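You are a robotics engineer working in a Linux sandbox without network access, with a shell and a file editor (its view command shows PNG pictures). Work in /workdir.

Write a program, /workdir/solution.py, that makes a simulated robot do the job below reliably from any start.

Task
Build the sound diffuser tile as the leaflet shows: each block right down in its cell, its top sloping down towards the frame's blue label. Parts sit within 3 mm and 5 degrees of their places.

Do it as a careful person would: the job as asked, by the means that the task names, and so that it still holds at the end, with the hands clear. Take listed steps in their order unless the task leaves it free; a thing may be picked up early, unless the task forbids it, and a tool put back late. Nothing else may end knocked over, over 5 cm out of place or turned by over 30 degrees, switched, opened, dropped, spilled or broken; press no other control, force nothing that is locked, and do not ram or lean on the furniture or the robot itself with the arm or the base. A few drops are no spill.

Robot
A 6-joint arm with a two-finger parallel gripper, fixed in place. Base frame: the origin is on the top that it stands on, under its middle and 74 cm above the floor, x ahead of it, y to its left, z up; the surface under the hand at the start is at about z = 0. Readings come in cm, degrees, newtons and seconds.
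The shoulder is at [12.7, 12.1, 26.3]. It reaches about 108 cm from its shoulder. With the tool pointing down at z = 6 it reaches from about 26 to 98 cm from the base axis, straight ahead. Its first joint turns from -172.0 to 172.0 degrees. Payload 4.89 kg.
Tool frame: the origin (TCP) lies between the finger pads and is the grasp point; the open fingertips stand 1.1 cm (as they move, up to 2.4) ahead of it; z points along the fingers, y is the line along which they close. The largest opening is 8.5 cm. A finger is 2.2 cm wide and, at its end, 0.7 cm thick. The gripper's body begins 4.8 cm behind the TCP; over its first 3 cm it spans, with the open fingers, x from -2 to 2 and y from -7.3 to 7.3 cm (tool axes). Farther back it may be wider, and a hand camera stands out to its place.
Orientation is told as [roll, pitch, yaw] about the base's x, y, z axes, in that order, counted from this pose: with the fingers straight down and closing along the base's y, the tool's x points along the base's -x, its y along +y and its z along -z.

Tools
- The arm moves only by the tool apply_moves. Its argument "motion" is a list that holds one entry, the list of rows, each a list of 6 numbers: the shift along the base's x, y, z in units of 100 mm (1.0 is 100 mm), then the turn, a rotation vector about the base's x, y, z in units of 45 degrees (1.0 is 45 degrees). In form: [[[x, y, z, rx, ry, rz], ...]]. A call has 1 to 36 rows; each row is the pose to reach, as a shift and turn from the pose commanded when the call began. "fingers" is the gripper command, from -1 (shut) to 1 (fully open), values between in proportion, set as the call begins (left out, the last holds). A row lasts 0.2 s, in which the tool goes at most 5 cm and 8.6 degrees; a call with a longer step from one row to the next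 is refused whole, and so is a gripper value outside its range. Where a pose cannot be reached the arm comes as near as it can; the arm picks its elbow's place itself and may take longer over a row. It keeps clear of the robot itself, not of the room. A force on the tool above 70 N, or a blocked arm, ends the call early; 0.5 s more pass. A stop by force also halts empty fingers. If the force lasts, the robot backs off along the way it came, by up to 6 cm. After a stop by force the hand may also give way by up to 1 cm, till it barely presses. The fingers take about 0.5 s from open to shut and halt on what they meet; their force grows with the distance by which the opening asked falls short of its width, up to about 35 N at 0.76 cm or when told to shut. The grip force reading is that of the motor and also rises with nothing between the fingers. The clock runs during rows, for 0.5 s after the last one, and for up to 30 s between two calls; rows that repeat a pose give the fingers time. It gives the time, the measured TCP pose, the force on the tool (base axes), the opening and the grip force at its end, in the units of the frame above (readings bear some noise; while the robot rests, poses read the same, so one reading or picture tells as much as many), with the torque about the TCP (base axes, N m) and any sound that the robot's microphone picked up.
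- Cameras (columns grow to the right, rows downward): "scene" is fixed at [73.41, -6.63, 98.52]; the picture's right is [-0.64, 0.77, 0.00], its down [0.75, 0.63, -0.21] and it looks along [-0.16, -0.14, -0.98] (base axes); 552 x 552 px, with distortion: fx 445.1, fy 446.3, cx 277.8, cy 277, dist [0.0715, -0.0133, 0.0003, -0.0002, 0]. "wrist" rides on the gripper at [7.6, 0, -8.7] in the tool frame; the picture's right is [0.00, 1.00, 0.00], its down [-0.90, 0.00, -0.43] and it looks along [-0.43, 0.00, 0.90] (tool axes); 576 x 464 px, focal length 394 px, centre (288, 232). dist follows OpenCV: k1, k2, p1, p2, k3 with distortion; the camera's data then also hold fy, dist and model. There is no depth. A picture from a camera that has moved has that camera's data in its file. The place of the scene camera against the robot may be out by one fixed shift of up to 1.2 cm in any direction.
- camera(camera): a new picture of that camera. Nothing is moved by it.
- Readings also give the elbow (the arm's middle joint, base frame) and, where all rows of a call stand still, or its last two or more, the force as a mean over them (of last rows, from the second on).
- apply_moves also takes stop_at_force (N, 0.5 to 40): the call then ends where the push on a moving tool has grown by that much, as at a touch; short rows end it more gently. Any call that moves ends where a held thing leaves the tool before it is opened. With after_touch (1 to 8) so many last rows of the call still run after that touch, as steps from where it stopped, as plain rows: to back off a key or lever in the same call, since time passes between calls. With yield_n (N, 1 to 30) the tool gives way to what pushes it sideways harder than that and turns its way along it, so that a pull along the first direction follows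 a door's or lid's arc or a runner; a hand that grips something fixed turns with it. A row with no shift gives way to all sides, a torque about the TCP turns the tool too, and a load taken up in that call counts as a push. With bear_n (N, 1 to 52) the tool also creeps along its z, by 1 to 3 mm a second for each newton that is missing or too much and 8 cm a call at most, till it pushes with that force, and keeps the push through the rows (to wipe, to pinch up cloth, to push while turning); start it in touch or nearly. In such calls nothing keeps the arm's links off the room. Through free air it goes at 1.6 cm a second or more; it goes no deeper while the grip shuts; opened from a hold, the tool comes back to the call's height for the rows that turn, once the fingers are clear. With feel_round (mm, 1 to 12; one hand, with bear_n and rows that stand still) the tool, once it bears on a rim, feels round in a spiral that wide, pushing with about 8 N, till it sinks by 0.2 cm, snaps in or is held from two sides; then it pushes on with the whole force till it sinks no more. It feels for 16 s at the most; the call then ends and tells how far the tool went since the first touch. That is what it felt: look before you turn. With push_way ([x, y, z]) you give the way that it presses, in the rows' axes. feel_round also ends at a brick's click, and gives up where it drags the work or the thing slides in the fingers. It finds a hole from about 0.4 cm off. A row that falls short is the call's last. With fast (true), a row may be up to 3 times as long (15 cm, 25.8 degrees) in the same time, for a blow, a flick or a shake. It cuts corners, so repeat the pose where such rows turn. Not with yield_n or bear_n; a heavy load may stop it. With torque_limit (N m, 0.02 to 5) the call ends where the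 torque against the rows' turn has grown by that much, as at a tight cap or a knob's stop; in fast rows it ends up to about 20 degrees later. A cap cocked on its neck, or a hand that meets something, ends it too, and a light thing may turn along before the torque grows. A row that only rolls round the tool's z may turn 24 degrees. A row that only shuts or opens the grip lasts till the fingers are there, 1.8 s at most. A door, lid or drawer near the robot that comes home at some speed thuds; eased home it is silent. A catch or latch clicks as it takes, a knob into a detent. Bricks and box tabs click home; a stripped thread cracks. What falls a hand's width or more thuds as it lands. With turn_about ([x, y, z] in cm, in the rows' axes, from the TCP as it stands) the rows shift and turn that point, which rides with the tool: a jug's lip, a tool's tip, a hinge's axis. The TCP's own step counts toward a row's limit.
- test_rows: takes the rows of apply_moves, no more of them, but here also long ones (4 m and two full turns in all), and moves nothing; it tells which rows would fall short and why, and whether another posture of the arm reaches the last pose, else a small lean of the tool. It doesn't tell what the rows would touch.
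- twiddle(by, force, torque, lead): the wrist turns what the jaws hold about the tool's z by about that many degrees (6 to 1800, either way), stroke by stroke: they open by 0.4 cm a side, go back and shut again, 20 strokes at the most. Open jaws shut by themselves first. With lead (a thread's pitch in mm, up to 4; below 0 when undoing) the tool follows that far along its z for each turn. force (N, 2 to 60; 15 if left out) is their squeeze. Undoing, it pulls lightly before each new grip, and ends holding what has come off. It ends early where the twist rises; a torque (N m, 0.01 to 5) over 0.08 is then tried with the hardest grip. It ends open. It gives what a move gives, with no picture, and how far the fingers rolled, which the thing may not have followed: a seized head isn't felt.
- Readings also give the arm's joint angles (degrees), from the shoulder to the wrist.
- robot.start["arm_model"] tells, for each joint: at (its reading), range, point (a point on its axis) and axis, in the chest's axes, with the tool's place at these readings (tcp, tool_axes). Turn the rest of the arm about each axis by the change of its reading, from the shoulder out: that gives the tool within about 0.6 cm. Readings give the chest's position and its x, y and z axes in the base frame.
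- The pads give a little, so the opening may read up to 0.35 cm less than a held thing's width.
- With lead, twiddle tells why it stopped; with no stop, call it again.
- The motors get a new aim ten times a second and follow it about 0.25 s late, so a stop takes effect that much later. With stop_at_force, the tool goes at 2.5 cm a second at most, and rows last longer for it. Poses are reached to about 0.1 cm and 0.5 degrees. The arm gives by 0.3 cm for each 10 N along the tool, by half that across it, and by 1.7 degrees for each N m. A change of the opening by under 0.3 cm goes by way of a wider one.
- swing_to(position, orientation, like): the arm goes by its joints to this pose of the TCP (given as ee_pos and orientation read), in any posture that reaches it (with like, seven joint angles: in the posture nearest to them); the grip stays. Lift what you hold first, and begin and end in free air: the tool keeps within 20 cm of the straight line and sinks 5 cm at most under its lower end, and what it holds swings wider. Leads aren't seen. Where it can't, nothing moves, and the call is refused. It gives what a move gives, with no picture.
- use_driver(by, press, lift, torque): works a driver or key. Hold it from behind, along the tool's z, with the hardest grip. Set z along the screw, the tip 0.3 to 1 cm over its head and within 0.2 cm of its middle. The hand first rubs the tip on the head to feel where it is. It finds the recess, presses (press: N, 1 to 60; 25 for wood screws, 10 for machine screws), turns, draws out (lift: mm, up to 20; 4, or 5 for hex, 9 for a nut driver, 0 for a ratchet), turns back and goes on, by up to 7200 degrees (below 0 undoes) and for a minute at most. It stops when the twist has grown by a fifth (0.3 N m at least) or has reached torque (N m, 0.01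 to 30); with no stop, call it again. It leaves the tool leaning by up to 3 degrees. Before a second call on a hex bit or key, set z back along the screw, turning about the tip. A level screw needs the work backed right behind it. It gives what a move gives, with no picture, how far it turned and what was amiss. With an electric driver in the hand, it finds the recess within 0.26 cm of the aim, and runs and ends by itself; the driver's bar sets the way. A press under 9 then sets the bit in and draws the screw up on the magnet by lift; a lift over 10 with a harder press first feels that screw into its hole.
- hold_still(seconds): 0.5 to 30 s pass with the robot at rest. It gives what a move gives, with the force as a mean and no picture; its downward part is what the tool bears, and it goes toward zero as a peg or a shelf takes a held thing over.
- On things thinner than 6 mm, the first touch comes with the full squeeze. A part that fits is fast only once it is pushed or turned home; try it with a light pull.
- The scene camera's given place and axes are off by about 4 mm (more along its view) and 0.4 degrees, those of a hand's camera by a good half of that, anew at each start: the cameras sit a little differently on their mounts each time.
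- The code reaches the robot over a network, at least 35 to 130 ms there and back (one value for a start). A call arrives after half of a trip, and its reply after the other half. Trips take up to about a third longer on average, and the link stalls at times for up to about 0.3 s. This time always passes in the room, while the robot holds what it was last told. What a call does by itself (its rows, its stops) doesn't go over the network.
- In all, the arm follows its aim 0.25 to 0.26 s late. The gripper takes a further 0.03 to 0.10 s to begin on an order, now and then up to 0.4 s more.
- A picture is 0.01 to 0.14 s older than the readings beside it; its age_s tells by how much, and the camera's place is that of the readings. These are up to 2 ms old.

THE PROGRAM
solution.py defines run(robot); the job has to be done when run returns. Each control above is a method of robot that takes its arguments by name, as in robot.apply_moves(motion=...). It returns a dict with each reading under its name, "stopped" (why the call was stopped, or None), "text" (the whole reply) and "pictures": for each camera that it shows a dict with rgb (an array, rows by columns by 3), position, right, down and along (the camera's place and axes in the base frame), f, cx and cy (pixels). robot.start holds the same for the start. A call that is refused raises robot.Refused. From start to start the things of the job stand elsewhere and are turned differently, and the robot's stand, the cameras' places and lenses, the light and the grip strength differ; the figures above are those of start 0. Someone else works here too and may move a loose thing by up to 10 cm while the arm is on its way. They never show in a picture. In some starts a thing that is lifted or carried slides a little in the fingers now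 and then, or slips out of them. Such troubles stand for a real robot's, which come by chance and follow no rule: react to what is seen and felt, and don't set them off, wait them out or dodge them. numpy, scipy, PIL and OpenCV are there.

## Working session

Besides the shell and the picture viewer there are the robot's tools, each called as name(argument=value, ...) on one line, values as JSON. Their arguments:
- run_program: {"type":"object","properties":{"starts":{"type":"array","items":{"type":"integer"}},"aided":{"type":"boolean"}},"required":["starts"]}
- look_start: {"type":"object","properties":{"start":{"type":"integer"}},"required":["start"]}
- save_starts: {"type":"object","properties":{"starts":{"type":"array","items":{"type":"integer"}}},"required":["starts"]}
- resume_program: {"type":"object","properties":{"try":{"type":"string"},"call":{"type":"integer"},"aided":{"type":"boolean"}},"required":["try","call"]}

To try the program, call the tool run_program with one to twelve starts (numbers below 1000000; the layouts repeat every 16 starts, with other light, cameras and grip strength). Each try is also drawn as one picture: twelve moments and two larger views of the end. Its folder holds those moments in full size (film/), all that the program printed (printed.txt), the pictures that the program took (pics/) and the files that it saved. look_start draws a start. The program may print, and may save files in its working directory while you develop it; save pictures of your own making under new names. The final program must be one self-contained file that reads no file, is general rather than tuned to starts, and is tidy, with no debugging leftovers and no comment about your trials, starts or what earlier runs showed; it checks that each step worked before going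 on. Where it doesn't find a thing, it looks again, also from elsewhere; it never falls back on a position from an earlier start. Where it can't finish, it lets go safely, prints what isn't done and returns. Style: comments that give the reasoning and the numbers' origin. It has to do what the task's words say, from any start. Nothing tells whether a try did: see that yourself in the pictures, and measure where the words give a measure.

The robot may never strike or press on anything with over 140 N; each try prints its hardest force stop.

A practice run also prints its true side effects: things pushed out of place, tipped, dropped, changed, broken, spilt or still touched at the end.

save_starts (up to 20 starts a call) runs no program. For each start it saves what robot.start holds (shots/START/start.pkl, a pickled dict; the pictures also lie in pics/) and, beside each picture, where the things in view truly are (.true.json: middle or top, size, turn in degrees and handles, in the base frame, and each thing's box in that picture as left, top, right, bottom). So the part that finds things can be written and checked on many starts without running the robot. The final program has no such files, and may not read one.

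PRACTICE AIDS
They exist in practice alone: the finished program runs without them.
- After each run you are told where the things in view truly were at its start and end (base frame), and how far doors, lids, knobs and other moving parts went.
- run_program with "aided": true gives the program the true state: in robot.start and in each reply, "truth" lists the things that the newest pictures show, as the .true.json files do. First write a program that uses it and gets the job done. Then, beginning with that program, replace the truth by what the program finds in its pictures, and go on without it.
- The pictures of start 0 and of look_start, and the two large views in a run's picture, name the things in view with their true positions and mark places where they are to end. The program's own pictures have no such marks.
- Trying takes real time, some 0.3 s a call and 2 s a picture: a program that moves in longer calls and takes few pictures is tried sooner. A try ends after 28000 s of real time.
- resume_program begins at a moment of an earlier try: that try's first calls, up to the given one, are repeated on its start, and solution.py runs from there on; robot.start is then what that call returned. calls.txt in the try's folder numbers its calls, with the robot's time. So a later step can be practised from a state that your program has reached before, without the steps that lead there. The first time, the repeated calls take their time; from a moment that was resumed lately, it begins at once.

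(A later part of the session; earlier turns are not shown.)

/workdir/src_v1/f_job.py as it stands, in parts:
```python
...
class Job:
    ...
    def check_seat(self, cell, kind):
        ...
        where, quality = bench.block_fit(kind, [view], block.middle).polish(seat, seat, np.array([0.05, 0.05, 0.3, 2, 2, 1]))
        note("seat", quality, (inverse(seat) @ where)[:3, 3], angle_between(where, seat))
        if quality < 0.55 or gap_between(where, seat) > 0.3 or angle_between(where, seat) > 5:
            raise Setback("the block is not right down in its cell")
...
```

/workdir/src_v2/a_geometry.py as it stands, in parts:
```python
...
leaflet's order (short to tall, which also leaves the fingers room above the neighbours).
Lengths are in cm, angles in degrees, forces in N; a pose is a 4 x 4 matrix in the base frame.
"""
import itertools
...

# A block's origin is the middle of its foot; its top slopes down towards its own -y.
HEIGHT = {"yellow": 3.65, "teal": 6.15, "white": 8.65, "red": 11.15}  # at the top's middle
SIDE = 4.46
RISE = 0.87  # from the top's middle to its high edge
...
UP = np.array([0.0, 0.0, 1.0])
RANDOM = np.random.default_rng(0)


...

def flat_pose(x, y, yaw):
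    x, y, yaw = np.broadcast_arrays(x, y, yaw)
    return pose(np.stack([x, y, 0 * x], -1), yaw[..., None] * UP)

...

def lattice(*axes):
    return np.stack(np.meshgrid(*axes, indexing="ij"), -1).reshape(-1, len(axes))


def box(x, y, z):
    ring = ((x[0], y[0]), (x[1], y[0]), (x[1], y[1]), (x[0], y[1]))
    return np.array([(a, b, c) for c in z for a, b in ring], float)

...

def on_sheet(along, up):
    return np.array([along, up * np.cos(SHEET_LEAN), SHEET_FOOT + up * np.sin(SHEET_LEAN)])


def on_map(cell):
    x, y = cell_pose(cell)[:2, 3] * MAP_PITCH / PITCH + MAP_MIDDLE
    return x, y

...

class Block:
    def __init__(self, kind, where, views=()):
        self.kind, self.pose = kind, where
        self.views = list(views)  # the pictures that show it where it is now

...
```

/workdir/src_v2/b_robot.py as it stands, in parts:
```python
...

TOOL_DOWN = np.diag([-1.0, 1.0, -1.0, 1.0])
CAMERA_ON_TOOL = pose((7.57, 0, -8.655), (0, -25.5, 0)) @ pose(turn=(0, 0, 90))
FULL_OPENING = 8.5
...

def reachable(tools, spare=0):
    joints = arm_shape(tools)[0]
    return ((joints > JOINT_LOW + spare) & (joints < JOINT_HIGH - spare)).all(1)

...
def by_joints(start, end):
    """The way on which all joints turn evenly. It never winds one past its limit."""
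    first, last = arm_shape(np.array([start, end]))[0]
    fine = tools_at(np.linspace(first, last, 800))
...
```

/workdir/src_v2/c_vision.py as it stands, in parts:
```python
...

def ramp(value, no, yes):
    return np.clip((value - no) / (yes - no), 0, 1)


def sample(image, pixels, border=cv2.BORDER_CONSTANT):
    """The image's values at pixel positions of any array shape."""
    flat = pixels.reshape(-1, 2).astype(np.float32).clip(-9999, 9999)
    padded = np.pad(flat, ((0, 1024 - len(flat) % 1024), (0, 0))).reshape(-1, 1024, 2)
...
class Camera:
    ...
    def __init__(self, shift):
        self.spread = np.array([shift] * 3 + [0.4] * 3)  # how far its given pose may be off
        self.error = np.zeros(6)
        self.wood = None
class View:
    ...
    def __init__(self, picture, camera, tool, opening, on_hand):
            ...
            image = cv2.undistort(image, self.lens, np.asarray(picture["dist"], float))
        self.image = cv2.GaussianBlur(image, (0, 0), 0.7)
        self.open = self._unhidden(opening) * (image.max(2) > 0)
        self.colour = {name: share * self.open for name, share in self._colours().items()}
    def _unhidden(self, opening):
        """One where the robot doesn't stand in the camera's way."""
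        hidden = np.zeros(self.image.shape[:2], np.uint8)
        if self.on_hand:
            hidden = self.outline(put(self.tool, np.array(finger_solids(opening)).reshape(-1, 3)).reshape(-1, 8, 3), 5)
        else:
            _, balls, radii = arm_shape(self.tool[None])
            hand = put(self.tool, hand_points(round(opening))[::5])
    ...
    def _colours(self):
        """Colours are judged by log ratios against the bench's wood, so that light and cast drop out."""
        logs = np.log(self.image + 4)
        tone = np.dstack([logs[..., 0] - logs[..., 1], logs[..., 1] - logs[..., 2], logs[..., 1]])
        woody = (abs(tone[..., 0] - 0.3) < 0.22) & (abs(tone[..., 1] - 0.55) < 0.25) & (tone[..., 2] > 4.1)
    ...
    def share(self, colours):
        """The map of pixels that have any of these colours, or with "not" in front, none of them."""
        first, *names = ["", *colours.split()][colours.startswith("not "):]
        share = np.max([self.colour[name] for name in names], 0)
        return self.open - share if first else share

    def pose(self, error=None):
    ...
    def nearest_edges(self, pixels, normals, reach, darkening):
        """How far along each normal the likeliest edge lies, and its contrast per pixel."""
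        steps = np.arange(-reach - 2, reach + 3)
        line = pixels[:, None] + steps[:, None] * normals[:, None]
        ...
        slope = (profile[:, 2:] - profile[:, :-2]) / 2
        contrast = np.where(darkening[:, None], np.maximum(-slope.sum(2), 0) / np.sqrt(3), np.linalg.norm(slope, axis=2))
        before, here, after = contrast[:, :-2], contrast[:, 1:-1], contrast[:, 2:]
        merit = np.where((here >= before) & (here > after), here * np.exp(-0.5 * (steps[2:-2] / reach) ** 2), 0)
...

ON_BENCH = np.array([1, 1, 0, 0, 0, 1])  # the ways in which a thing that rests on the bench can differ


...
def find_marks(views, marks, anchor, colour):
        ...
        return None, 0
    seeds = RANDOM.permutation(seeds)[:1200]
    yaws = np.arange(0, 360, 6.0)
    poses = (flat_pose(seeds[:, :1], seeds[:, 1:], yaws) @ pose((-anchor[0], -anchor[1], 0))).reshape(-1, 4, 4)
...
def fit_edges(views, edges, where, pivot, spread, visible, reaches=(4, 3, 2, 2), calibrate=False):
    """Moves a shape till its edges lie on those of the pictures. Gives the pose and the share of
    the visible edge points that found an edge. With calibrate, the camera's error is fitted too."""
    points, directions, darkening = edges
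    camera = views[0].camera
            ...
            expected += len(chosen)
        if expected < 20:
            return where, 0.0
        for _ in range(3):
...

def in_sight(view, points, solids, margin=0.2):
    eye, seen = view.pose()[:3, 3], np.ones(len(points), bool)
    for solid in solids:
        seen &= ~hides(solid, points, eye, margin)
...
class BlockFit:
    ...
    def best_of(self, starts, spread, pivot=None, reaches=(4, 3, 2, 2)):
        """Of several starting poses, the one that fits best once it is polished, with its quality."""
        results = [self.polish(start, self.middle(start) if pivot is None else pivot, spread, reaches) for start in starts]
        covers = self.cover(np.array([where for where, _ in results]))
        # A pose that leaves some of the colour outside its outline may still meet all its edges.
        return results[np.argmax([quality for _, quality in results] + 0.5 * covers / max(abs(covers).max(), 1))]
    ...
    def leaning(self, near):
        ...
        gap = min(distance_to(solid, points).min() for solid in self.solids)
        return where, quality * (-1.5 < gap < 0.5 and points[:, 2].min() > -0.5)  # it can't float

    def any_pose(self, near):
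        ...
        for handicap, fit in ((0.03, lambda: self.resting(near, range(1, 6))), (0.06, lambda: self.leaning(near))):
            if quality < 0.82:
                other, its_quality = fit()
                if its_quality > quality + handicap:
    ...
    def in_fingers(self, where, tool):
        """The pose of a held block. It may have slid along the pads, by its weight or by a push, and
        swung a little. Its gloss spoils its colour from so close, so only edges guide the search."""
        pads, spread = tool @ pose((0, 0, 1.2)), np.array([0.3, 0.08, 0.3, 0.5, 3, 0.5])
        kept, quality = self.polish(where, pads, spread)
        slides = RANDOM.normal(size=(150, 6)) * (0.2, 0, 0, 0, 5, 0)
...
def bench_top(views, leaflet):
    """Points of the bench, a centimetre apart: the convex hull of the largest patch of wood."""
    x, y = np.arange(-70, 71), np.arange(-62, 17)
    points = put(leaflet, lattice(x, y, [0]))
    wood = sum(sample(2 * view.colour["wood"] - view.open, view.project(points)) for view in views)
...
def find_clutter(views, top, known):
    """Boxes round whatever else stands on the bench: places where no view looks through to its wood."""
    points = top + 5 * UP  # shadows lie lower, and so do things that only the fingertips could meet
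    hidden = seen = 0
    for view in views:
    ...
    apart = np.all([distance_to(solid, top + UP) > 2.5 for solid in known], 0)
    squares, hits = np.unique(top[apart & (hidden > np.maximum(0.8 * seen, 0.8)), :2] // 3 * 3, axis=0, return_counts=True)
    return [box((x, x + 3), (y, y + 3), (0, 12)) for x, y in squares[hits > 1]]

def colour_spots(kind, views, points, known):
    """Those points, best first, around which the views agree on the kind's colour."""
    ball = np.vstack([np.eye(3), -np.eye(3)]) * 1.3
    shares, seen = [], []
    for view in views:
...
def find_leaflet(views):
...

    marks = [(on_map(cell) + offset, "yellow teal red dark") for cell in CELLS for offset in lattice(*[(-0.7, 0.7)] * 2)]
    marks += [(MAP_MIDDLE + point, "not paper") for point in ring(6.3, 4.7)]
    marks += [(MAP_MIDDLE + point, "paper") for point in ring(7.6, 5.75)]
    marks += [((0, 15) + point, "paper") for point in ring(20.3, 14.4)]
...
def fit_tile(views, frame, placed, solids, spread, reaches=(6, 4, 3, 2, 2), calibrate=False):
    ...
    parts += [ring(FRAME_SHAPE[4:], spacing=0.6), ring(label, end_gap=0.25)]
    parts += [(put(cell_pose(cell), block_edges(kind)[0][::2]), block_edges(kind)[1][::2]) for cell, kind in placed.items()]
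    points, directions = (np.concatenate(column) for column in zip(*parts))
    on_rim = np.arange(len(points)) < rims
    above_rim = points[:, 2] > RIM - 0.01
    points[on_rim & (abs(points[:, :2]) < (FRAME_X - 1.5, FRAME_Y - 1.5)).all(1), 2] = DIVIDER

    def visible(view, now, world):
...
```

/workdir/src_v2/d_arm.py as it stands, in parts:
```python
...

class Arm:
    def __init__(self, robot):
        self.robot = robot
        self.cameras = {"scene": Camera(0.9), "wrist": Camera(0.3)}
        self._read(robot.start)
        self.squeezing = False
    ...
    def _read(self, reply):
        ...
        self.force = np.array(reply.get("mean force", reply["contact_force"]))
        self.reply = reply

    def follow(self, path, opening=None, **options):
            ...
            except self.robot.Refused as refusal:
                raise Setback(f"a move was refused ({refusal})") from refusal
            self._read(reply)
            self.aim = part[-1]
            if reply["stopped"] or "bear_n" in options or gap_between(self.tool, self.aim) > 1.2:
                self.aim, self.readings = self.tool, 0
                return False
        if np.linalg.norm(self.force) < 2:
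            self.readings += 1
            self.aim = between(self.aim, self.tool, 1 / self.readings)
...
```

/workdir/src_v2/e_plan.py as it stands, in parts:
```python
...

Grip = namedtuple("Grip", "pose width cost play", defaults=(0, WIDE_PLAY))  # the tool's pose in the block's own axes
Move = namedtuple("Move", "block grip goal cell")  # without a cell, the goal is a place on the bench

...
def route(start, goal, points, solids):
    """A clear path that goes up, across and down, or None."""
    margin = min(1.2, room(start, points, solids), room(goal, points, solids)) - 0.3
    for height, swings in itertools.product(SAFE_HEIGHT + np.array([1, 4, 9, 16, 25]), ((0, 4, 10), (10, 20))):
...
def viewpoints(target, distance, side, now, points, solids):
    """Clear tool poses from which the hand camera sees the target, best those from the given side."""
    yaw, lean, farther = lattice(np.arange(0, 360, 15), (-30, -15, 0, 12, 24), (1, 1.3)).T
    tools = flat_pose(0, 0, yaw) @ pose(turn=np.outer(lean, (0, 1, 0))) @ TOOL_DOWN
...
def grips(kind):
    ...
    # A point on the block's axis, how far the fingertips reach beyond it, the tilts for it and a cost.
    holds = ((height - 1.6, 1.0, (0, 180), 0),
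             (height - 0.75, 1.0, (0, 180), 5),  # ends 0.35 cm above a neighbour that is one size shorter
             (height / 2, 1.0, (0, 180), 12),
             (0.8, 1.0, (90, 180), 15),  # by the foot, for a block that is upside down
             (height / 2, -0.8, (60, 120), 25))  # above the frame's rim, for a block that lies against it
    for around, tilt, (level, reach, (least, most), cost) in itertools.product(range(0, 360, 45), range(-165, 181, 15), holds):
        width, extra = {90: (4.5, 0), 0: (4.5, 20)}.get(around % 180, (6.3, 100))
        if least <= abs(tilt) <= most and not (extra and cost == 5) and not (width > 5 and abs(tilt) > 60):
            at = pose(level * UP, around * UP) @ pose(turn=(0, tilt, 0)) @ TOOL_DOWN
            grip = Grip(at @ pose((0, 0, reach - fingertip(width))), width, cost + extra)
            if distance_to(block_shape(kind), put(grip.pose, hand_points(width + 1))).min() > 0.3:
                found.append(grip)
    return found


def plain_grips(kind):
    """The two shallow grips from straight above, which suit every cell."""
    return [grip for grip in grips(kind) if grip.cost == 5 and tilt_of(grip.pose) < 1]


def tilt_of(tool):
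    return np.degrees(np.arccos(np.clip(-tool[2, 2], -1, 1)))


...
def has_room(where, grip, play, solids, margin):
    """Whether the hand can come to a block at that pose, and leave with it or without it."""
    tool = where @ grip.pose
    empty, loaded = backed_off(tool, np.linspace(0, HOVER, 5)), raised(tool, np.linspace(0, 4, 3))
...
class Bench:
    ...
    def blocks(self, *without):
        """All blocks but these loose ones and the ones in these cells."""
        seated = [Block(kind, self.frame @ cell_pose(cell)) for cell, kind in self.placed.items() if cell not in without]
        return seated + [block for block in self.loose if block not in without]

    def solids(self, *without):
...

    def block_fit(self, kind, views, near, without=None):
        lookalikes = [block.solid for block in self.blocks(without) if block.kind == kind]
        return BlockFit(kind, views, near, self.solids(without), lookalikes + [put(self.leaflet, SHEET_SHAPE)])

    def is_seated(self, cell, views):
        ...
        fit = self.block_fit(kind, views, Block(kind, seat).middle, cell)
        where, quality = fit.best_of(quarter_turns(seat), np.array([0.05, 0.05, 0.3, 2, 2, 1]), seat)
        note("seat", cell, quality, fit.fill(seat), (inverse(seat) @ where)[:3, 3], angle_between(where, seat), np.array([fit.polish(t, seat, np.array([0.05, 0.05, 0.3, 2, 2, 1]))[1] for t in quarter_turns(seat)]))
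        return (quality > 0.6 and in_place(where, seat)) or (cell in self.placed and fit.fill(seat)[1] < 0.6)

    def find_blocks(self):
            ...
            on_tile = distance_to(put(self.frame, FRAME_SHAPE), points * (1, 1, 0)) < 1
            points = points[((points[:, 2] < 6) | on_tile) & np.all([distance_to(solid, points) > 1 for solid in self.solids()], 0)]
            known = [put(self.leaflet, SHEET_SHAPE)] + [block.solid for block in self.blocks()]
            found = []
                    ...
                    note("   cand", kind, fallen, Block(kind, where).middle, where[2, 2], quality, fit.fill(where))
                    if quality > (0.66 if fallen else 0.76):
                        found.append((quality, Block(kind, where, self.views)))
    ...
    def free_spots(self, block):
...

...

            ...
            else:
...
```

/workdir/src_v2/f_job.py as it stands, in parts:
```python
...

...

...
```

View /workdir/runs/020_start10/film.png

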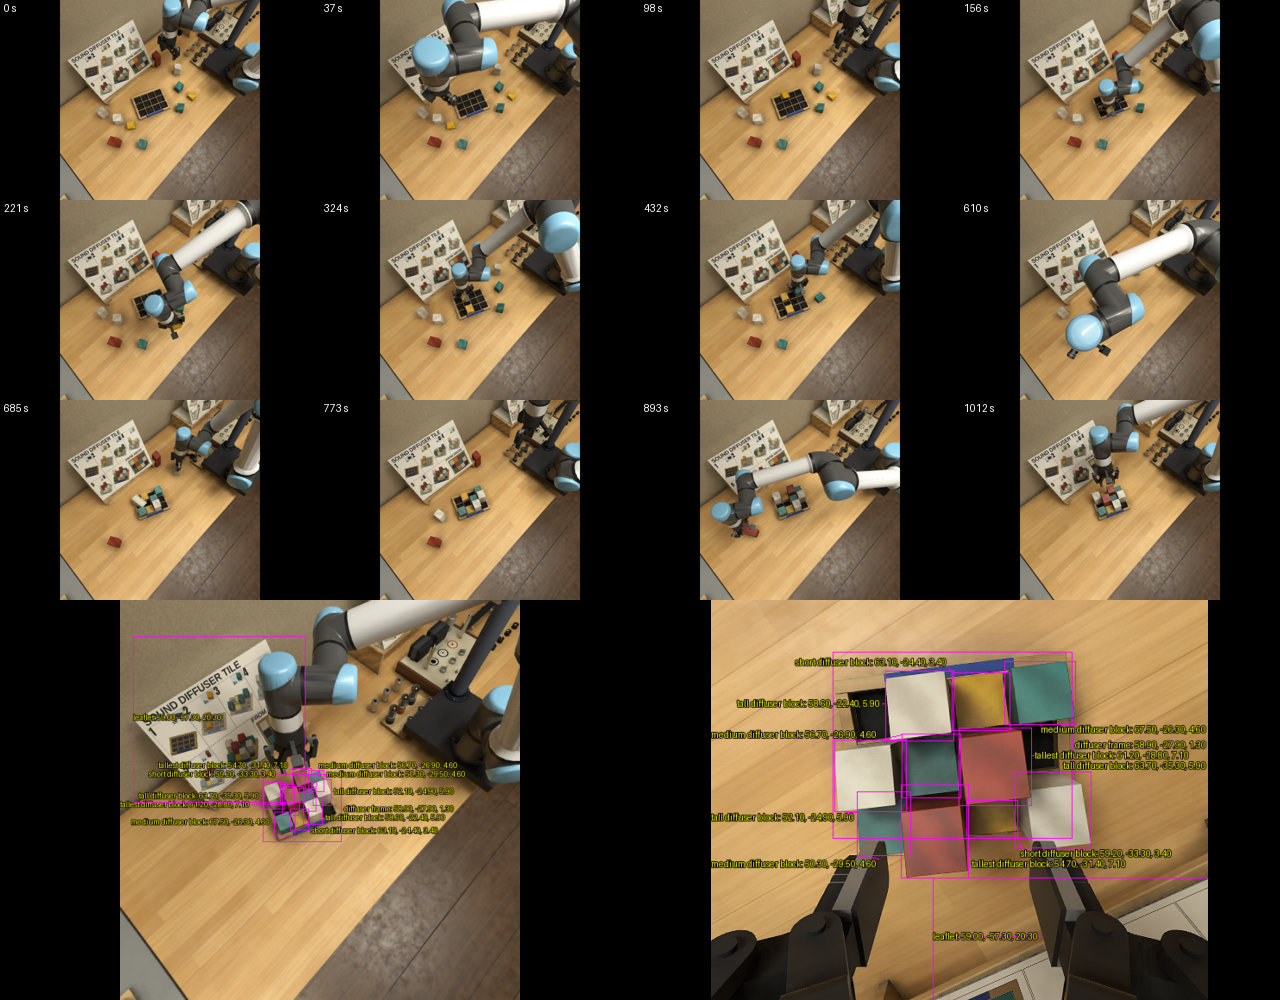

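```bash
cd /workdir && python - <<'E'
from ed import sub
sub('a_geometry.py',
('''Lengths are in cm, angles in degrees, forces in N; a pose is a 4 x 4 matrix in the base frame.
''','''Each block is looked at before it is gripped, in the fingers, and in its cell. Whenever a step
doesn't work, the robot backs away, looks over the whole bench and plans anew.

Lengths are in cm, angles in degrees, forces in N; a pose is a 4 x 4 matrix in the base frame.
'''),
('''# A block's origin is the middle of its foot; its top slopes down towards its own -y.
''','''# A block's origin is the middle of its foot; its top slopes down towards its own -y.
# The kinds are listed in the order of the leaflet's steps.
'''),
('''RANDOM = np.random.default_rng(0)
''','''RANDOM = np.random.default_rng(0)  # for the searches and for varying a plan that has failed
'''),
('''def flat_pose(x, y, yaw):
''','''def flat_pose(x, y, yaw):
    """One pose or many on the bench."""
'''),
('''def lattice(*axes):
''','''def lattice(*axes):
    """Rows with every combination of the given values."""
'''),
('''def box(x, y, z):
''','''def box(x, y, z):
    """The corners of the box with these three spans."""
'''),
('''def on_sheet(along, up):
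''','''def on_sheet(along, up):
    """A point of the sheet, in the leaflet's axes."""
'''),
('''def on_map(cell):
''','''def on_map(cell):
    """Where the sheet shows that cell."""
'''),
('''class Block:
''','''class Block:
    """A block as the robot believes it to lie."""

'''),
)
sub('b_robot.py',
('''TOOL_DOWN = np.diag([-1.0, 1.0, -1.0, 1.0])
''','''# From the robot's description; the shapes of the fingers are read off the hand camera's picture.
TOOL_DOWN = np.diag([-1.0, 1.0, -1.0, 1.0])
'''),
('''def reachable(tools, spare=0):
''','''def reachable(tools, spare=0):
    """Which tool poses keep all joints within range, with so many degrees to spare."""
'''),
('''    """The way on which all joints turn evenly. It never winds one past its limit."""
''','''    """The way on which all joints turn evenly, so that none is wound past its limit. It is cut into
    steps of 3.5 cm or 7.5 degrees, a little under what a row may go."""
'''),
)
sub('c_vision.py',
('''def ramp(value, no, yes):
''','''def ramp(value, no, yes):
    """A soft threshold: 0 at `no`, 1 at `yes`."""
'''),
('''    """The image's values at pixel positions of any array shape."""
''','''    """The image's values at pixel positions of any array shape. OpenCV wants them in short rows."""
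'''),
('''        self.spread = np.array([shift] * 3 + [0.4] * 3)  # how far its given pose may be off
''','''        self.spread = np.array([shift] * 3 + [0.4] * 3)  # how far its given pose may be off, as described
'''),
('''        self.image = cv2.GaussianBlur(image, (0, 0), 0.7)
''','''        self.image = cv2.GaussianBlur(image, (0, 0), 0.7)  # takes the grain off but keeps the edges
'''),
('''        """One where the robot doesn't stand in the camera's way."""
        hidden = np.zeros(self.image.shape[:2], np.uint8)
        if self.on_hand:
            hidden = self.outline(put(self.tool, np.array(finger_solids(opening)).reshape(-1, 3)).reshape(-1, 8, 3), 5)
        else:
''','''        """One where the robot doesn't stand in the camera's way. It is drawn over 2 cm too thick in
        the scene camera's picture, whose place may be off by that much."""
        if self.on_hand:
            hidden = self.outline(put(self.tool, np.array(finger_solids(opening))), 5)
        else:
            hidden = np.zeros(self.image.shape[:2], np.uint8)
'''),
('''        """Colours are judged by log ratios against the bench's wood, so that light and cast drop out."""
''','''        """Colours are judged by log ratios against the bench's wood, so that light and cast drop out.
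        Each limit lies in the gap between the ratios that the paints have in light and in shade."""
'''),
('''        first, *names = ["", *colours.split()][colours.startswith("not "):]
        share = np.max([self.colour[name] for name in names], 0)
        return self.open - share if first else share
''','''        share = np.max([self.colour[name] for name in colours.split() if name != "not"], 0)
        return self.open - share if colours.startswith("not") else share
'''),
('''        """How far along each normal the likeliest edge lies, and its contrast per pixel."""
''','''        """How far along each normal the likeliest edge lies, and its contrast per pixel. Where an
        edge is said to be darkening, only steps from light to dark count."""
'''),
('''        contrast = np.where(darkening[:, None], np.maximum(-slope.sum(2), 0) / np.sqrt(3), np.linalg.norm(slope, axis=2))
''','''        fall = np.maximum(-slope.sum(2), 0) / np.sqrt(3)
        contrast = np.where(darkening[:, None], fall, np.linalg.norm(slope, axis=2))
'''),
('''ON_BENCH = np.array([1, 1, 0, 0, 0, 1])  # the ways in which a thing that rests on the bench can differ
''','''# A spread tells how far a pose may be off: three shifts and three turns. A fit's reaches tell how many
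# pixels from its shape it seeks edges, round by round.
ON_BENCH = np.array([1, 1, 0, 0, 0, 1])  # the ways in which a thing that rests on the bench can differ
# A fit's quality is 0.8 or more on a block in plain view, and under 0.6 on glare, paper or other things.
GOOD_FIT, FAIR_FIT, POOR_FIT = 0.82, 0.66, 0.6
'''),
('''    seeds = RANDOM.permutation(seeds)[:1200]
''','''    seeds = RANDOM.permutation(seeds)[:1200]  # one per cm2 of colour, and no more than memory allows
'''),
('''    """Moves a shape till its edges lie on those of the pictures. Gives the pose and the share of
    the visible edge points that found an edge. With calibrate, the camera's error is fitted too."""
''','''    """Moves a shape till its edges lie on those of the pictures (Gauss-Newton, with the spread as a
    prior). Gives the pose and the share of the visible edge points that found an edge. With
    calibrate, the camera's error is fitted too."""
'''),
('''        if expected < 20:
''','''        if expected < 20:  # under two edges' worth
'''),
('''def in_sight(view, points, solids, margin=0.2):
''','''def in_sight(view, points, solids, margin=0.2):
    """Which points none of the solids hides."""
'''),
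('''        results = [self.polish(start, self.middle(start) if pivot is None else pivot, spread, reaches) for start in starts]
''','''        results = [self.polish(start, self.middle(start) if pivot is None else pivot, spread, reaches)
                   for start in starts]
'''),
('''        return where, quality * (-1.5 < gap < 0.5 and points[:, 2].min() > -0.5)  # it can't float
''','''        # It can neither float nor sink in, but for the depth of a cell: the frame counts as solid.
        return where, quality * (FLOOR - RIM < gap < 0.5 and points[:, 2].min() > -0.5)
'''),
('''            if quality < 0.82:
''','''            if quality < GOOD_FIT:
'''),
('''        swung a little. Its gloss spoils its colour from so close, so only edges guide the search."""
''','''        swung a little. Its gloss spoils its colour from so close, so only edges guide the search.
        Slides go up to 3 cm, the length of the pads."""
'''),
('''    """Points of the bench, a centimetre apart: the convex hull of the largest patch of wood."""
''','''    """Points of the bench, a centimetre apart: the convex hull of the largest patch of wood
    between the wall and 62 cm in front of the leaflet, which is more than the bench is deep."""
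'''),
('''    """Boxes round whatever else stands on the bench: places where no view looks through to its wood."""
''','''    """Boxes round whatever else stands on the bench: places where no view looks through to its wood.
    Their height is not known, so they are taken to be as tall as the tallest block."""
'''),
('''    squares, hits = np.unique(top[apart & (hidden > np.maximum(0.8 * seen, 0.8)), :2] // 3 * 3, axis=0, return_counts=True)
''','''    taken = top[apart & (hidden > np.maximum(0.8 * seen, 0.8)), :2]
    squares, hits = np.unique(taken // 3 * 3, axis=0, return_counts=True)
'''),
('''    ball = np.vstack([np.eye(3), -np.eye(3)]) * 1.3
''','''    ball = np.vstack([np.eye(3), -np.eye(3)]) * 1.3  # fits inside even the shortest block
'''),
('''    marks = [(on_map(cell) + offset, "yellow teal red dark") for cell in CELLS for offset in lattice(*[(-0.7, 0.7)] * 2)]
''','''    marks = [(on_map(cell) + offset, "yellow teal red dark")
             for cell in CELLS for offset in lattice((-0.7, 0.7), (-0.7, 0.7))]
'''),
('''    parts += [(put(cell_pose(cell), block_edges(kind)[0][::2]), block_edges(kind)[1][::2]) for cell, kind in placed.items()]
''','''    parts += [(put(cell_pose(cell), block_edges(kind)[0][::2]), block_edges(kind)[1][::2])
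              for cell, kind in placed.items()]
'''),
('''    points[on_rim & (abs(points[:, :2]) < (FRAME_X - 1.5, FRAME_Y - 1.5)).all(1), 2] = DIVIDER
''','''    within_wall = (abs(points[:, :2]) < (FRAME_X - 1.5, FRAME_Y - 1.5)).all(1)
    points[on_rim & within_wall, 2] = DIVIDER
'''),
)
sub('d_arm.py',
('''class Arm:
''','''class Arm:
    """Moves the tool by poses in the base frame, and keeps the last readings."""

'''),
('''        self.cameras = {"scene": Camera(0.9), "wrist": Camera(0.3)}
''','''        self.cameras = {"scene": Camera(0.9), "wrist": Camera(0.3)}  # their places' errors, as described
'''),
('''                raise Setback(f"a move was refused ({refusal})") from refusal
''','''                print(f"A move was refused: {refusal}")
                return False
'''),
('''            if reply["stopped"] or "bear_n" in options or gap_between(self.tool, self.aim) > 1.2:
''','''            # A push ends wherever it ends. Otherwise the arm gives by far less than a centimetre.
            if reply["stopped"] or "bear_n" in options or gap_between(self.tool, self.aim) > 1.2:
'''),
('''        if np.linalg.norm(self.force) < 2:
''','''        if np.linalg.norm(self.force) < 2:  # no more than noise and a block's weight
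'''),
('''        self.reply = reply
''',''),
)
sub('e_plan.py',
('''Grip = namedtuple("Grip", "pose width cost play", defaults=(0, WIDE_PLAY))  # the tool's pose in the block's own axes
''','''ACROSS_SIDES, ACROSS_CORNERS = 4.5, 6.3  # widths of a grip on a block
# What speaks against a grip, in the units of the planner's costs: 1.5 is as bad as a degree of tilt.
SHALLOW, HALFWAY, BY_FOOT, BY_EDGE, ON_SLOPE, ON_CORNERS = 5, 12, 15, 25, 20, 100

Grip = namedtuple("Grip", "pose width cost play", defaults=(0, WIDE_PLAY))  # the tool's pose in the block's axes
'''),
('''    """A clear path that goes up, across and down, or None."""
''','''    """A clear path that goes up, across and down, or None. The lower the better, as a block may slip
    out. It keeps nearly as much room as its ends have, up to 0.9 cm."""
'''),
('''    """Clear tool poses from which the hand camera sees the target, best those from the given side."""
''','''    """Clear tool poses from which the hand camera sees the target. Best are those from the given side
    and distance, and among them those that need little turning and leaning."""
'''),
('''    holds = ((height - 1.6, 1.0, (0, 180), 0),
             (height - 0.75, 1.0, (0, 180), 5),  # ends 0.35 cm above a neighbour that is one size shorter
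             (height / 2, 1.0, (0, 180), 12),
             (0.8, 1.0, (90, 180), 15),  # by the foot, for a block that is upside down
             (height / 2, -0.8, (60, 120), 25))  # above the frame's rim, for a block that lies against it
    for around, tilt, (level, reach, (least, most), cost) in itertools.product(range(0, 360, 45), range(-165, 181, 15), holds):
        width, extra = {90: (4.5, 0), 0: (4.5, 20)}.get(around % 180, (6.3, 100))
        if least <= abs(tilt) <= most and not (extra and cost == 5) and not (width > 5 and abs(tilt) > 60):
            at = pose(level * UP, around * UP) @ pose(turn=(0, tilt, 0)) @ TOOL_DOWN
            grip = Grip(at @ pose((0, 0, reach - fingertip(width))), width, cost + extra)
            if distance_to(block_shape(kind), put(grip.pose, hand_points(width + 1))).min() > 0.3:
                found.append(grip)
    return found
''','''    holds = ((height - 1.6, 1.0, (0, 180), 0),
             (height - 0.75, 1.0, (0, 180), SHALLOW),  # ends above a neighbour that is one size shorter
             (height / 2, 1.0, (0, 180), HALFWAY),
             (0.8, 1.0, (90, 180), BY_FOOT),  # for a block that is upside down
             (height / 2, -0.8, (60, 120), BY_EDGE))  # above the frame's rim, for a block that lies against it
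    for around, tilt, hold in itertools.product(range(0, 360, 45), range(-165, 181, 15), holds):
        level, reach, (least, most), cost = hold
        extra = {90: 0, 0: ON_SLOPE}.get(around % 180, ON_CORNERS)
        width, most = (ACROSS_CORNERS, min(most, 60)) if extra == ON_CORNERS else (ACROSS_SIDES, most)
        # A shallow grip would leave too little of the slope's low side between the pads.
        if least <= abs(tilt) <= most and not (extra and cost == SHALLOW):
            at = pose(level * UP, around * UP) @ pose(turn=(0, tilt, 0)) @ TOOL_DOWN
            grip = Grip(at @ pose((0, 0, reach - fingertip(width))), width, cost + extra)
            if distance_to(block_shape(kind), put(grip.pose, hand_points(width + 2 * NARROW_PLAY))).min() > 0.3:
                found.append(grip)
    return found
'''),
('''if grip.cost == 5 and tilt_of''','''if grip.cost == SHALLOW and tilt_of'''),
('''def tilt_of(tool):
''','''def tilt_of(tool):
    """How far the tool's z is from pointing straight down."""
'''),
('''    """Whether the hand can come to a block at that pose, and leave with it or without it."""
''','''    """Whether the hand can come to a block at that pose, and leave with it or without it. For each
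    millimetre of the margin, the joints keep a degree to spare."""
'''),
('''        seated = [Block(kind, self.frame @ cell_pose(cell)) for cell, kind in self.placed.items() if cell not in without]
''','''        seated = [Block(kind, self.frame @ cell_pose(cell))
                  for cell, kind in self.placed.items() if cell not in without]
'''),
('''    def block_fit(self, kind, views, near, without=None):
''','''    def block_fit(self, kind, views, near, without=None):
        """The leaflet shows all the blocks' colours, so its pixels are left out."""
'''),
('''        where, quality = fit.best_of(quarter_turns(seat), np.array([0.05, 0.05, 0.3, 2, 2, 1]), seat)
''','''        # The cell holds it to within a millimetre sideways, but it may stand proud or jam askew.
        where, quality = fit.best_of(quarter_turns(seat), np.array([0.05, 0.05, 0.3, 2, 2, 1]), seat)
'''),
(''', angle_between(where, seat), np.array([fit.polish(t, seat, np.array([0.05, 0.05, 0.3, 2, 2, 1]))[1] for t in quarter_turns(seat)]))
''',''', angle_between(where, seat))
'''),
('''(quality > 0.6 and in_place(where, seat))''','''(quality > POOR_FIT and in_place(where, seat))'''),
('''            points = points[((points[:, 2] < 6) | on_tile) & np.all([distance_to(solid, points) > 1 for solid in self.solids()], 0)]
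''','''            vacant = np.all([distance_to(solid, points) > 1 for solid in self.solids()], 0)
            points = points[vacant & (on_tile | (points[:, 2] < 6))]  # no block's middle is higher on the bench
'''),
('''if quality > (0.66 if fallen else 0.76):''','''if quality > FAIR_FIT + (0 if fallen else 0.1):'''),
('''        """Places on bare wood, with room all round for the hand; the nearest come first."""
''','''        """Places on bare wood, within easy reach and with room all round for the open hand (6.5 cm).
        Those near the block and the frame come first."""
'''),
('''        cost = np.linalg.norm(spots - block.middle, axis=1) + np.linalg.norm(spots - self.frame[:3, 3], axis=1) - 4 * gaps.clip(0, 10)
        cost += self.caprice * RANDOM.random(len(spots))
''','''        way = np.linalg.norm(spots - block.middle, axis=1) + np.linalg.norm(spots - self.frame[:3, 3], axis=1)
        cost = way - 4 * gaps.clip(0, 10) + self.caprice * RANDOM.random(len(spots))
'''),
('''            return grip.cost + 1.5 * tilt_of(tool) + 0.4 * tilt_of(tool @ CAMERA_ON_TOOL) + self.caprice * RANDOM.random()
''','''            tilts = 1.5 * tilt_of(tool) + 0.4 * tilt_of(tool @ CAMERA_ON_TOOL)
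            return grip.cost + tilts + self.caprice * RANDOM.random()
'''),
('''        """Whether a block that is held so can be lowered into its cell; the push has to be nearly along the fingers."""
''','''        """Whether a block that is held so can be lowered into its cell. The push has to be nearly along
        the fingers, or the block would swing between the pads."""
'''),
('''return (grip.width < 5 and tilt_of''','''return (grip.width == ACROSS_SIDES and tilt_of'''),
('''        spots = [spot for spot in self.free_spots(block) if all(distance_to(solid, spot + UP) > 6.5 for solid in keep_clear)]
''','''        spots = [spot for spot in self.free_spots(block)
                 if all(distance_to(solid, spot + UP) > 6.5 for solid in keep_clear)]
'''),
('''if grip.cost in (0, 20)''','''if grip.cost in (0, ON_SLOPE)'''),
('''        """The nearest pose of the frame that has room, with 0.4 cm to spare towards the leaflet."""
''','''        """The nearest pose of the frame that has room, with 0.4 cm to spare towards the leaflet. It is
        turned by no more than 16 degrees, about half of what the task allows."""
'''),
('''            grip = raised(option @ TOOL_DOWN, FLOOR + 0.45 + fingertip(WALL))
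''','''            grip = raised(option @ TOOL_DOWN, FLOOR + 0.45 + fingertip(WALL))  # the tips stay off the cell's floor
'''),
('''hand_points(3.0), solids) > 0.6''','''hand_points(WALL_OPENING), solids) > 0.6'''),
('''ACROSS_SIDES, ACROSS_CORNERS = 4.5, 6.3  # widths of a grip on a block
''','''ACROSS_SIDES, ACROSS_CORNERS = 4.5, 6.3  # widths of a grip on a block
WALL_OPENING = 3.0  # straddles the frame's wall and leaves the inner finger room in its cell
'''),
)
sub('f_job.py',
('''class Job:
''','''# Forces at which a move ends. The readings' noise is about 1 N, and so is a block's weight.
TOUCH, BUMP, SNAG = 5, 10, 20
PUSH = 12  # seats a block, and is well under what its grip holds by friction
SEATED = 0.25  # a block that stands prouder than this is not right down; the task allows 0.3


class Job:
    """The steps of the work. Each raises a Setback if it sees or feels that it hasn't worked."""

'''),
('''    def hand(self):
''','''    def hand(self):
        """Points on the hand and on what it holds, in the tool's axes."""
'''),
('''stop_at_force=10)''','''stop_at_force=BUMP)'''),
('''    def look_at_tile(self):
''','''    def look_at_tile(self):
        """Two views from nearly above, so that the tall blocks hide little of the short ones."""
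'''),
('''        """Where the frame roughly is, by its colours. Each block in it hides some of them."""
''','''        """Where the frame roughly is, by its colours: three quarters of them have to agree, or fewer
        with each block that stands in it and hides some."""
'''),
('''        """Where the frame exactly is, by its edges."""
''','''        """Where the frame exactly is, by its edges; at least half of them have to be met."""
'''),
('''        frame, support = fit_tile(views, bench.frame, bench.placed, solids, ON_BENCH * (0.5, 0.5, 0, 0, 0, 2), reaches, calibrate)
''','''        spread = ON_BENCH * (0.5, 0.5, 0, 0, 0, 2)
        frame, support = fit_tile(views, bench.frame, bench.placed, solids, spread, reaches, calibrate)
'''),
('''        high, where it is clear of whatever stands on the bench, and swung aside if it hides them."""
''','''        higher than the leaflet, clear of whatever stands on the bench. If they aren't seen, it swings
        aside, and the hand camera looks as well."""
'''),
('''    def read_leaflet(self):
''','''    def read_leaflet(self):
        """Reads the map from where the whole sheet fills the picture; from other sides if it glares."""
'''),
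('''        """Looks over the whole bench for the frame and the loose blocks; from other places too, if
        some are missing."""
''','''        """Looks over the whole bench for the frame and the loose blocks; from other places too, if
        some are missing. From 52 cm a picture spans over 60 cm, so three of them overlap by half."""
'''),
('''                if along:  # the arm is then out of the scene camera's way
''','''                if along:  # at either end, the arm hides another part of the scene camera's picture
'''),
('''        if min(overall, quality) < 0.62:
            raise Setback(f"a {block.kind} block is not where it was")
''','''        if min(overall, quality) < (POOR_FIT + FAIR_FIT) / 2:
            raise Setback(f"a {block.kind} block is not where it was")
        # Half of the fingers' play, and of what the pads square up as they shut.
'''),
('''    def take(self, block, grip):
''','''    def take(self, block, grip):
        """Grips a block and lifts it clear of a cell's depth. It comes back empty-handed if the block
        turns out to stand otherwise than planned."""
'''),
('''        if not arm.go(tool, 0.5, stop_at_force=6):''','''        if not arm.go(tool, 0.5, stop_at_force=TOUCH + 1):'''),
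('''        # Someone may have moved the block while the hand came down.
''','''        # Someone may have moved the block while the hand came down. The fingers now hide much of it.
'''),
('''        where, quality = fit.polish(block.pose, pose(block.middle), ON_BENCH * (0.3, 0.3, 0, 0, 0, 2), (8, 4, 3, 2, 2))
''','''        spread = ON_BENCH * (0.3, 0.3, 0, 0, 0, 2)
        where, quality = fit.polish(block.pose, pose(block.middle), spread, (8, 4, 3, 2, 2))
'''),
('''        if quality < 0.45:''','''        if quality < 0.75 * POOR_FIT:'''),
('''        if abs(arm.opening - grip.width) > 0.5:
''','''        if abs(arm.opening - grip.width) > 0.5:  # the pads give by up to 0.35 cm
'''),
('''    def lost(self):
''','''    def lost(self):
        """Whether the fingers have shut where a block should be."""
'''),
('''        pads = view.tool @ pose((0, 0, 1.2)); note("hold", quality, (inverse(pads) @ found @ inverse(where) @ pads)[:3, 3], angle_between(found, where))
''','''        note("hold", quality, (inverse(view.tool @ pose((0, 0, 1.2))) @ found @ inverse(where) @ view.tool @ pose((0, 0, 1.2)))[:3, 3], angle_between(found, where))
'''),
('''        if quality > 0.55:
            self.held.pose''','''        if quality > 0.9 * POOR_FIT:  # the fingers hide part of it
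            self.held.pose'''),
('''    def let_go(self, play):
''','''    def let_go(self, play):
        """Opens by no more than there is room for, and backs off along the fingers."""
'''),
('''        tops = [FLOOR + HEIGHT[other] + RISE for at, other in bench.placed.items() if abs(np.subtract(at, cell)).max() < 2]
        above = max([RIM, *tops]) + 1.5 - FLOOR
''','''        neighbours = [other for at, other in bench.placed.items() if abs(np.subtract(at, cell)).max() < 2]
        above = max([RIM - FLOOR] + [HEIGHT[other] + RISE for other in neighbours]) + 1.5
'''),
('''                return
            # Slowly over''','''                return  # it has slid so that the hand has no room; another place is found for it
            # Slowly over'''),
('''            arm.follow([*straight(arm.aim, start, 0.5), start, *straight(start, rim, 0.5), *straight(rim, seat(-0.3), 0.25)], stop_at_force=5)
''','''            arm.follow([*straight(arm.aim, start, 0.5), start, *straight(start, rim, 0.5),
                        *straight(rim, seat(-0.3), 0.25)], stop_at_force=TOUCH)
'''),
('''                if 0.25 < proud() < RIM - FLOOR + 0.3 and not self.lost:
                    arm.follow([arm.aim] * 9, bear_n=12,''','''                if SEATED < proud() < RIM - FLOOR + 0.3 and not self.lost:  # never on top of a neighbour
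                    arm.follow([arm.aim] * 9, bear_n=PUSH,'''),
('''            if proud() < 0.25:''','''            if proud() < SEATED:'''),
('''0.2)], stop_at_force=4)''','''0.2)], stop_at_force=TOUCH - 1)'''),
('''opening=3.0)
        if not arm.go(bench.frame @ grip, 0.5, stop_at_force=6):''','''opening=WALL_OPENING)
        if not arm.go(bench.frame @ grip, 0.5, stop_at_force=TOUCH + 1):'''),
('''stop_at_force=20)''','''stop_at_force=SNAG)'''),
('''0.5, stop_at_force=4)''','''0.5, stop_at_force=TOUCH - 1)'''),
('''        up to eight if it falls and has to be stood up again."""
''','''        up to eight if it falls and has to be stood up again; 36 allow for that several times over."""
'''),
('''                note("SETBACK", reason, self.arm.reply["stopped"], self.arm.tool[:3, 3], self.arm.reply["text"][:150] if "stopped on" in str(reason) else "")
''','''                note("SETBACK", reason, self.arm.reply["stopped"], self.arm.tool[:3, 3])
'''),
('''                bench.caprice += 0 if self.lost else 10
''','''                bench.caprice += 0 if self.lost else 10  # a slip is chance, and no fault of the plan
'''),
)
E
cat >> dbg.py <<'E'
_rd = Arm._read
def _r(self, reply): _rd(self, reply); self.reply = reply
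Arm._read = _r
E
./mk.sh dbg.py; grep -v '^\s*note(' solution.py | awk 'length>120 {print FNR": "$0}'; grep -n "TOUCH\|POOR_FIT\|FAIR_FIT" src/*.py
```

```text
1549:             arm.follow([*straight(arm.aim, near, 0.5), *straight(near, raised(tool, -0.5), 0.2)], stop_at_force=TOUCH - 1)
1695:         print(f"{_t.time()-_T0:.0f}s t={_ARM[-1].reply['time'] if _ARM else 0:.0f}", *[f"{x:.2f}" if isinstance(x, (float, np.floating)) else x for x in a], file=f)
src/c_vision.py:144:GOOD_FIT, FAIR_FIT, POOR_FIT = 0.82, 0.66, 0.6
src/e_plan.py:176:        return (quality > POOR_FIT and in_place(where, seat)) or (cell in self.placed and fit.fill(seat)[1] < 0.6)
src/e_plan.py:200:                    if quality > FAIR_FIT + (0 if fallen else 0.1):
src/f_job.py:7:TOUCH, BUMP, SNAG = 5, 10, 20
src/f_job.py:165:        if min(overall, quality) < (POOR_FIT + FAIR_FIT) / 2:
src/f_job.py:181:        if not arm.go(tool, 0.5, stop_at_force=TOUCH + 1):
src/f_job.py:188:        if quality < 0.75 * POOR_FIT:
src/f_job.py:211:        if quality > 0.9 * POOR_FIT:  # the fingers hide part of it
src/f_job.py:253:                        *straight(rim, seat(-0.3), 0.25)], stop_at_force=TOUCH)
src/f_job.py:283:            arm.follow([*straight(arm.aim, near, 0.5), *straight(near, raised(tool, -0.5), 0.2)], stop_at_force=TOUCH - 1)
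src/f_job.py:312:        if not arm.go(bench.frame @ grip, 0.5, stop_at_force=TOUCH + 1):
src/f_job.py:407:            self.arm.go(raised(self.arm.aim, -self.lowest(self.arm.aim)), 0.5, stop_at_force=TOUCH - 1)
```

```bash
cd /workdir && python - <<'E'
import glob,re,numpy as np
np.set_printoptions(precision=2,suppress=True,linewidth=200)
L=[l for f in sorted(glob.glob('runs/01[5-9]*/log.txt')+glob.glob('runs/02*/log.txt')) for l in open(f)]
for name,pat in (('seat',r' seat \(\d, \d\) ([\d.]+)'),('hold',r' hold ([\d.]+)'),('closing',r'before closing ([\d.]+)'),('frame',r' frame ([\d.]+)')):
    v=np.sort([float(m.group(1)) for l in L for m in [re.search(pat,l)] if m]); print(name,len(v),v[:14],np.median(v))
v=np.sort([min(float(m.group(1)),float(m.group(2))) for l in L for m in [re.search(r'examine \w+ ([\d.]+) ([\d.]+)',l)] if m]); print('examine',len(v),v[:16],np.median(v))
E
```

```text
seat 149 [0.22 0.46 0.48 0.66 0.69 0.7  0.73 0.75 0.75 0.76 0.77 0.79 0.79 0.81] 0.9
hold 125 [0.46 0.46 0.49 0.53 0.55 0.6  0.72 0.8  0.8  0.81 0.81 0.81 0.82 0.82] 0.93
closing 153 [0.06 0.07 0.11 0.15 0.52 0.53 0.69 0.7  0.7  0.7  0.72 0.73 0.73 0.73] 0.85
frame 307 [0.43 0.53 0.56 0.58 0.58 0.58 0.59 0.61 0.62 0.62 0.63 0.63 0.63 0.63] 0.74
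examine 203 [0.53 0.6  0.61 0.63 0.63 0.64 0.67 0.71 0.74 0.75 0.75 0.75 0.75 0.77 0.77 0.77] 0.85
```

```bash
cd /workdir && grep -H " hold 0.[0-6]\|examine [a-z]* 0.[0-6]\|examine [a-z]* 0... 0.[0-6]\|before closing 0.[0-6]\| seat (., .) 0.[0-6]" runs/01[5-9]*/log.txt runs/02*/log.txt | cut -c1-150
```

```text
runs/015_start0/log.txt:424s t=396 before closing 0.69 0.01 [-0.09  0.07 -0.17]
runs/015_start0/log.txt:461s t=427 examine white 0.55 0.53 0.81 0.05 1.00 0.00
runs/015_start0/log.txt:586s t=547 seat (0, 1) 0.22 (0.025783548, 0.5108901) [0.   0.01 0.31] 179.98 [0.47 0.31 0.22 0.31]
runs/018_start3/log.txt:263s t=262 before closing 0.11 0.11 [-0.04 -0.03 -0.05]
runs/018_start3/log.txt:452s t=451 examine white 0.77 0.63 0.19 0.54 1.00 0.00
runs/018_start3/log.txt:458s t=459 before closing 0.52 0.22 [-0.01 -0.03  0.03]
runs/018_start3/log.txt:496s t=491 examine white 0.74 0.64 0.06 0.10 1.00 0.00
runs/018_start3/log.txt:502s t=499 before closing 0.53 0.05 [ 0.01 -0.    0.05]
runs/018_start3/log.txt:710s t=689 seat (0, 1) 0.46 (0.006796463, 0.5056818) [0.   0.   0.02] 0.24 [0.46 0.28 0.23 0.3 ]
runs/019_start10/log.txt:231s t=204 before closing 0.07 0.07 [ 0.03 -0.03  0.03]
runs/019_start10/log.txt:648s t=584 hold 0.55 [0.07 0.07 0.08] 0.52
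runs/019_start10/log.txt:654s t=586 hold 0.53 [0.04 0.07 0.05] 0.35
runs/019_start10/log.txt:778s t=695 hold 0.46 [-0.1   0.08  0.11] 0.44
runs/019_start10/log.txt:784s t=698 hold 0.46 [-0.1   0.08  0.11] 0.45
runs/019_start10/log.txt:794s t=706 hold 0.49 [-0.02  0.1   0.03] 0.47
runs/019_start12/log.txt:878s t=782 seat (0, 1) 0.48 (0.19719929, 0.51325756) [-0.01  0.01 -0.08] 1.20 [0.48 0.35 0.3  0.32]
runs/019_start2/log.txt:63s t=56 before closing 0.06 0.18 [-0.01 -0.03 -0.01]
runs/019_start2/log.txt:1419s t=1244 examine white 0.67 0.75 9.49 90.05 0.00 2.23
runs/019_start2/log.txt:1428s t=1254 examine white 0.66 0.60 0.10 1.66 0.00 2.23
runs/019_start2/log.txt:1483s t=1312 examine white 0.63 0.63 2.50 26.44 1.00 -0.00
runs/019_start2/log.txt:1491s t=1318 examine white 0.63 0.61 4.70 93.68 0.00 2.23
runs/019_start8/log.txt:615s t=556 hold 0.60 [-0.05 -0.03  0.16] 1.46
runs/020_start10/log.txt:518s t=453 before closing 0.15 0.16 [-0.01 -0.05 -0.11]
runs/020_start10/log.txt:1145s t=1012 seat (0, 1) 0.66 (0.17112081, 0.50284094) [ 0.01  0.   -0.04] 0.56 [0.66 0.4  0.37 0.44]
runs/020_start2/log.txt:866s t=775 seat (1, 2) 0.69 (0.5831938, 0.58475244) [-0.    0.   -0.01] 0.20 [0.69 0.51 0.5  0.48]
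```

```bash
cd /workdir && python - <<'E'
from ed import sub
sub('c_vision.py',
('''# A fit's quality is 0.8 or more on a block in plain view, and under 0.6 on glare, paper or other things.
GOOD_FIT, FAIR_FIT, POOR_FIT = 0.82, 0.66, 0.6
''','''# A fit's quality is about 0.85 on a block in plain view and up to 0.6 on glare or paper. The more
# reason there is to expect a block, and the less of it can be seen, the less is asked.
GOOD_FIT = 0.82  # no other way of lying needs to be tried
LIKELY_FIT = 0.76  # a block, wherever it is found
FAIR_FIT = 0.66  # a block that is known to be missing
POOR_FIT = 0.6  # a block at the place where it should be
HIDDEN_FIT = 0.45  # a block between the fingers
'''))
sub('e_plan.py',('FAIR_FIT + (0 if fallen else 0.1)','(FAIR_FIT if fallen else LIKELY_FIT)'))
sub('f_job.py',('(POOR_FIT + FAIR_FIT) / 2','POOR_FIT'),('TOUCH + 1','TOUCH'),('TOUCH - 1','TOUCH'),('0.75 * POOR_FIT','HIDDEN_FIT'),
('0.9 * POOR_FIT:  # the fingers hide part of it','HIDDEN_FIT:'),(" The fingers now hide much of it.",""))
E
cat > harness2.py <<'E'

# wrong slope on purpose, and a frame that is elsewhere than believed
_set_in = Job.set_in
_seen = set()
def _wrong(self, cell):
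    bench, n = self.bench, len(self.bench.placed)
    if n in WRONG and n not in _seen:
        _seen.add(n)
        for turn in WRONG[n]:
            old = self.held.pose
            self.held.pose = old @ pose(turn=(0, 0, turn))
            if bench.fits_cell(self.held.kind, self.current_grip(), bench.frame @ cell_pose(cell), bench.solids()):
                note("HARNESS wrong", self.held.kind, turn)
                self.check_hold = lambda: self.arm.look()
                try: return _set_in(self, cell)
                finally: del self.check_hold
            self.held.pose = old
    _set_in(self, cell)
Job.set_in = _wrong
_step = Job.step
def _moving(self):
    bench, n = self.bench, len(self.bench.placed)
    if self.sure and not self.held and n in SHIFT and -n not in _seen:
        _seen.add(-n)
        old = bench.frame
        goal = varied(old, np.array(SHIFT[n], float), flat_pose(*old[:2, 3], yaw_of(bench.leaflet)))
        bench.better_frame_pose = lambda: goal
        note("HARNESS shift")
        try: self.pull_frame()
        finally: del bench.better_frame_pose
        bench.frame = old
    return _step(self)
Job.step = _moving
WRONG = {1: (180, 90, 270), 4: (90, 270, 180), 9: (180, 90, 270)}
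SHIFT = {6: (4, -3, 0, 0, 0, 8)}
E
./mk.sh dbg.py; grep -v '^\s*note(' solution.py | awk 'length>120 {print FNR": "$0}'; timeout 500 python dry.py 0 3 5 14;  ./mk.sh dbg.py harness2.py
```

```text
1700:         print(f"{_t.time()-_T0:.0f}s t={_ARM[-1].reply['time'] if _ARM else 0:.0f}", *[f"{x:.2f}" if isinstance(x, (float, np.floating)) else x for x in a], file=f)
0 10 y y t t#20 t w#20 w/15 w r r 10 1.2s
3 10 y Y>/15 y t/15 t t w w W>#100/60 w r R>/45 r 10 4.3s
5 10 PULL(3.4,8) y Y> y t t t w w#20 w r r/15 10 2.3s
14 10 y y t t t#20/15 w w W>#100/15 w r R>#20/30 r 10 1.7s
```

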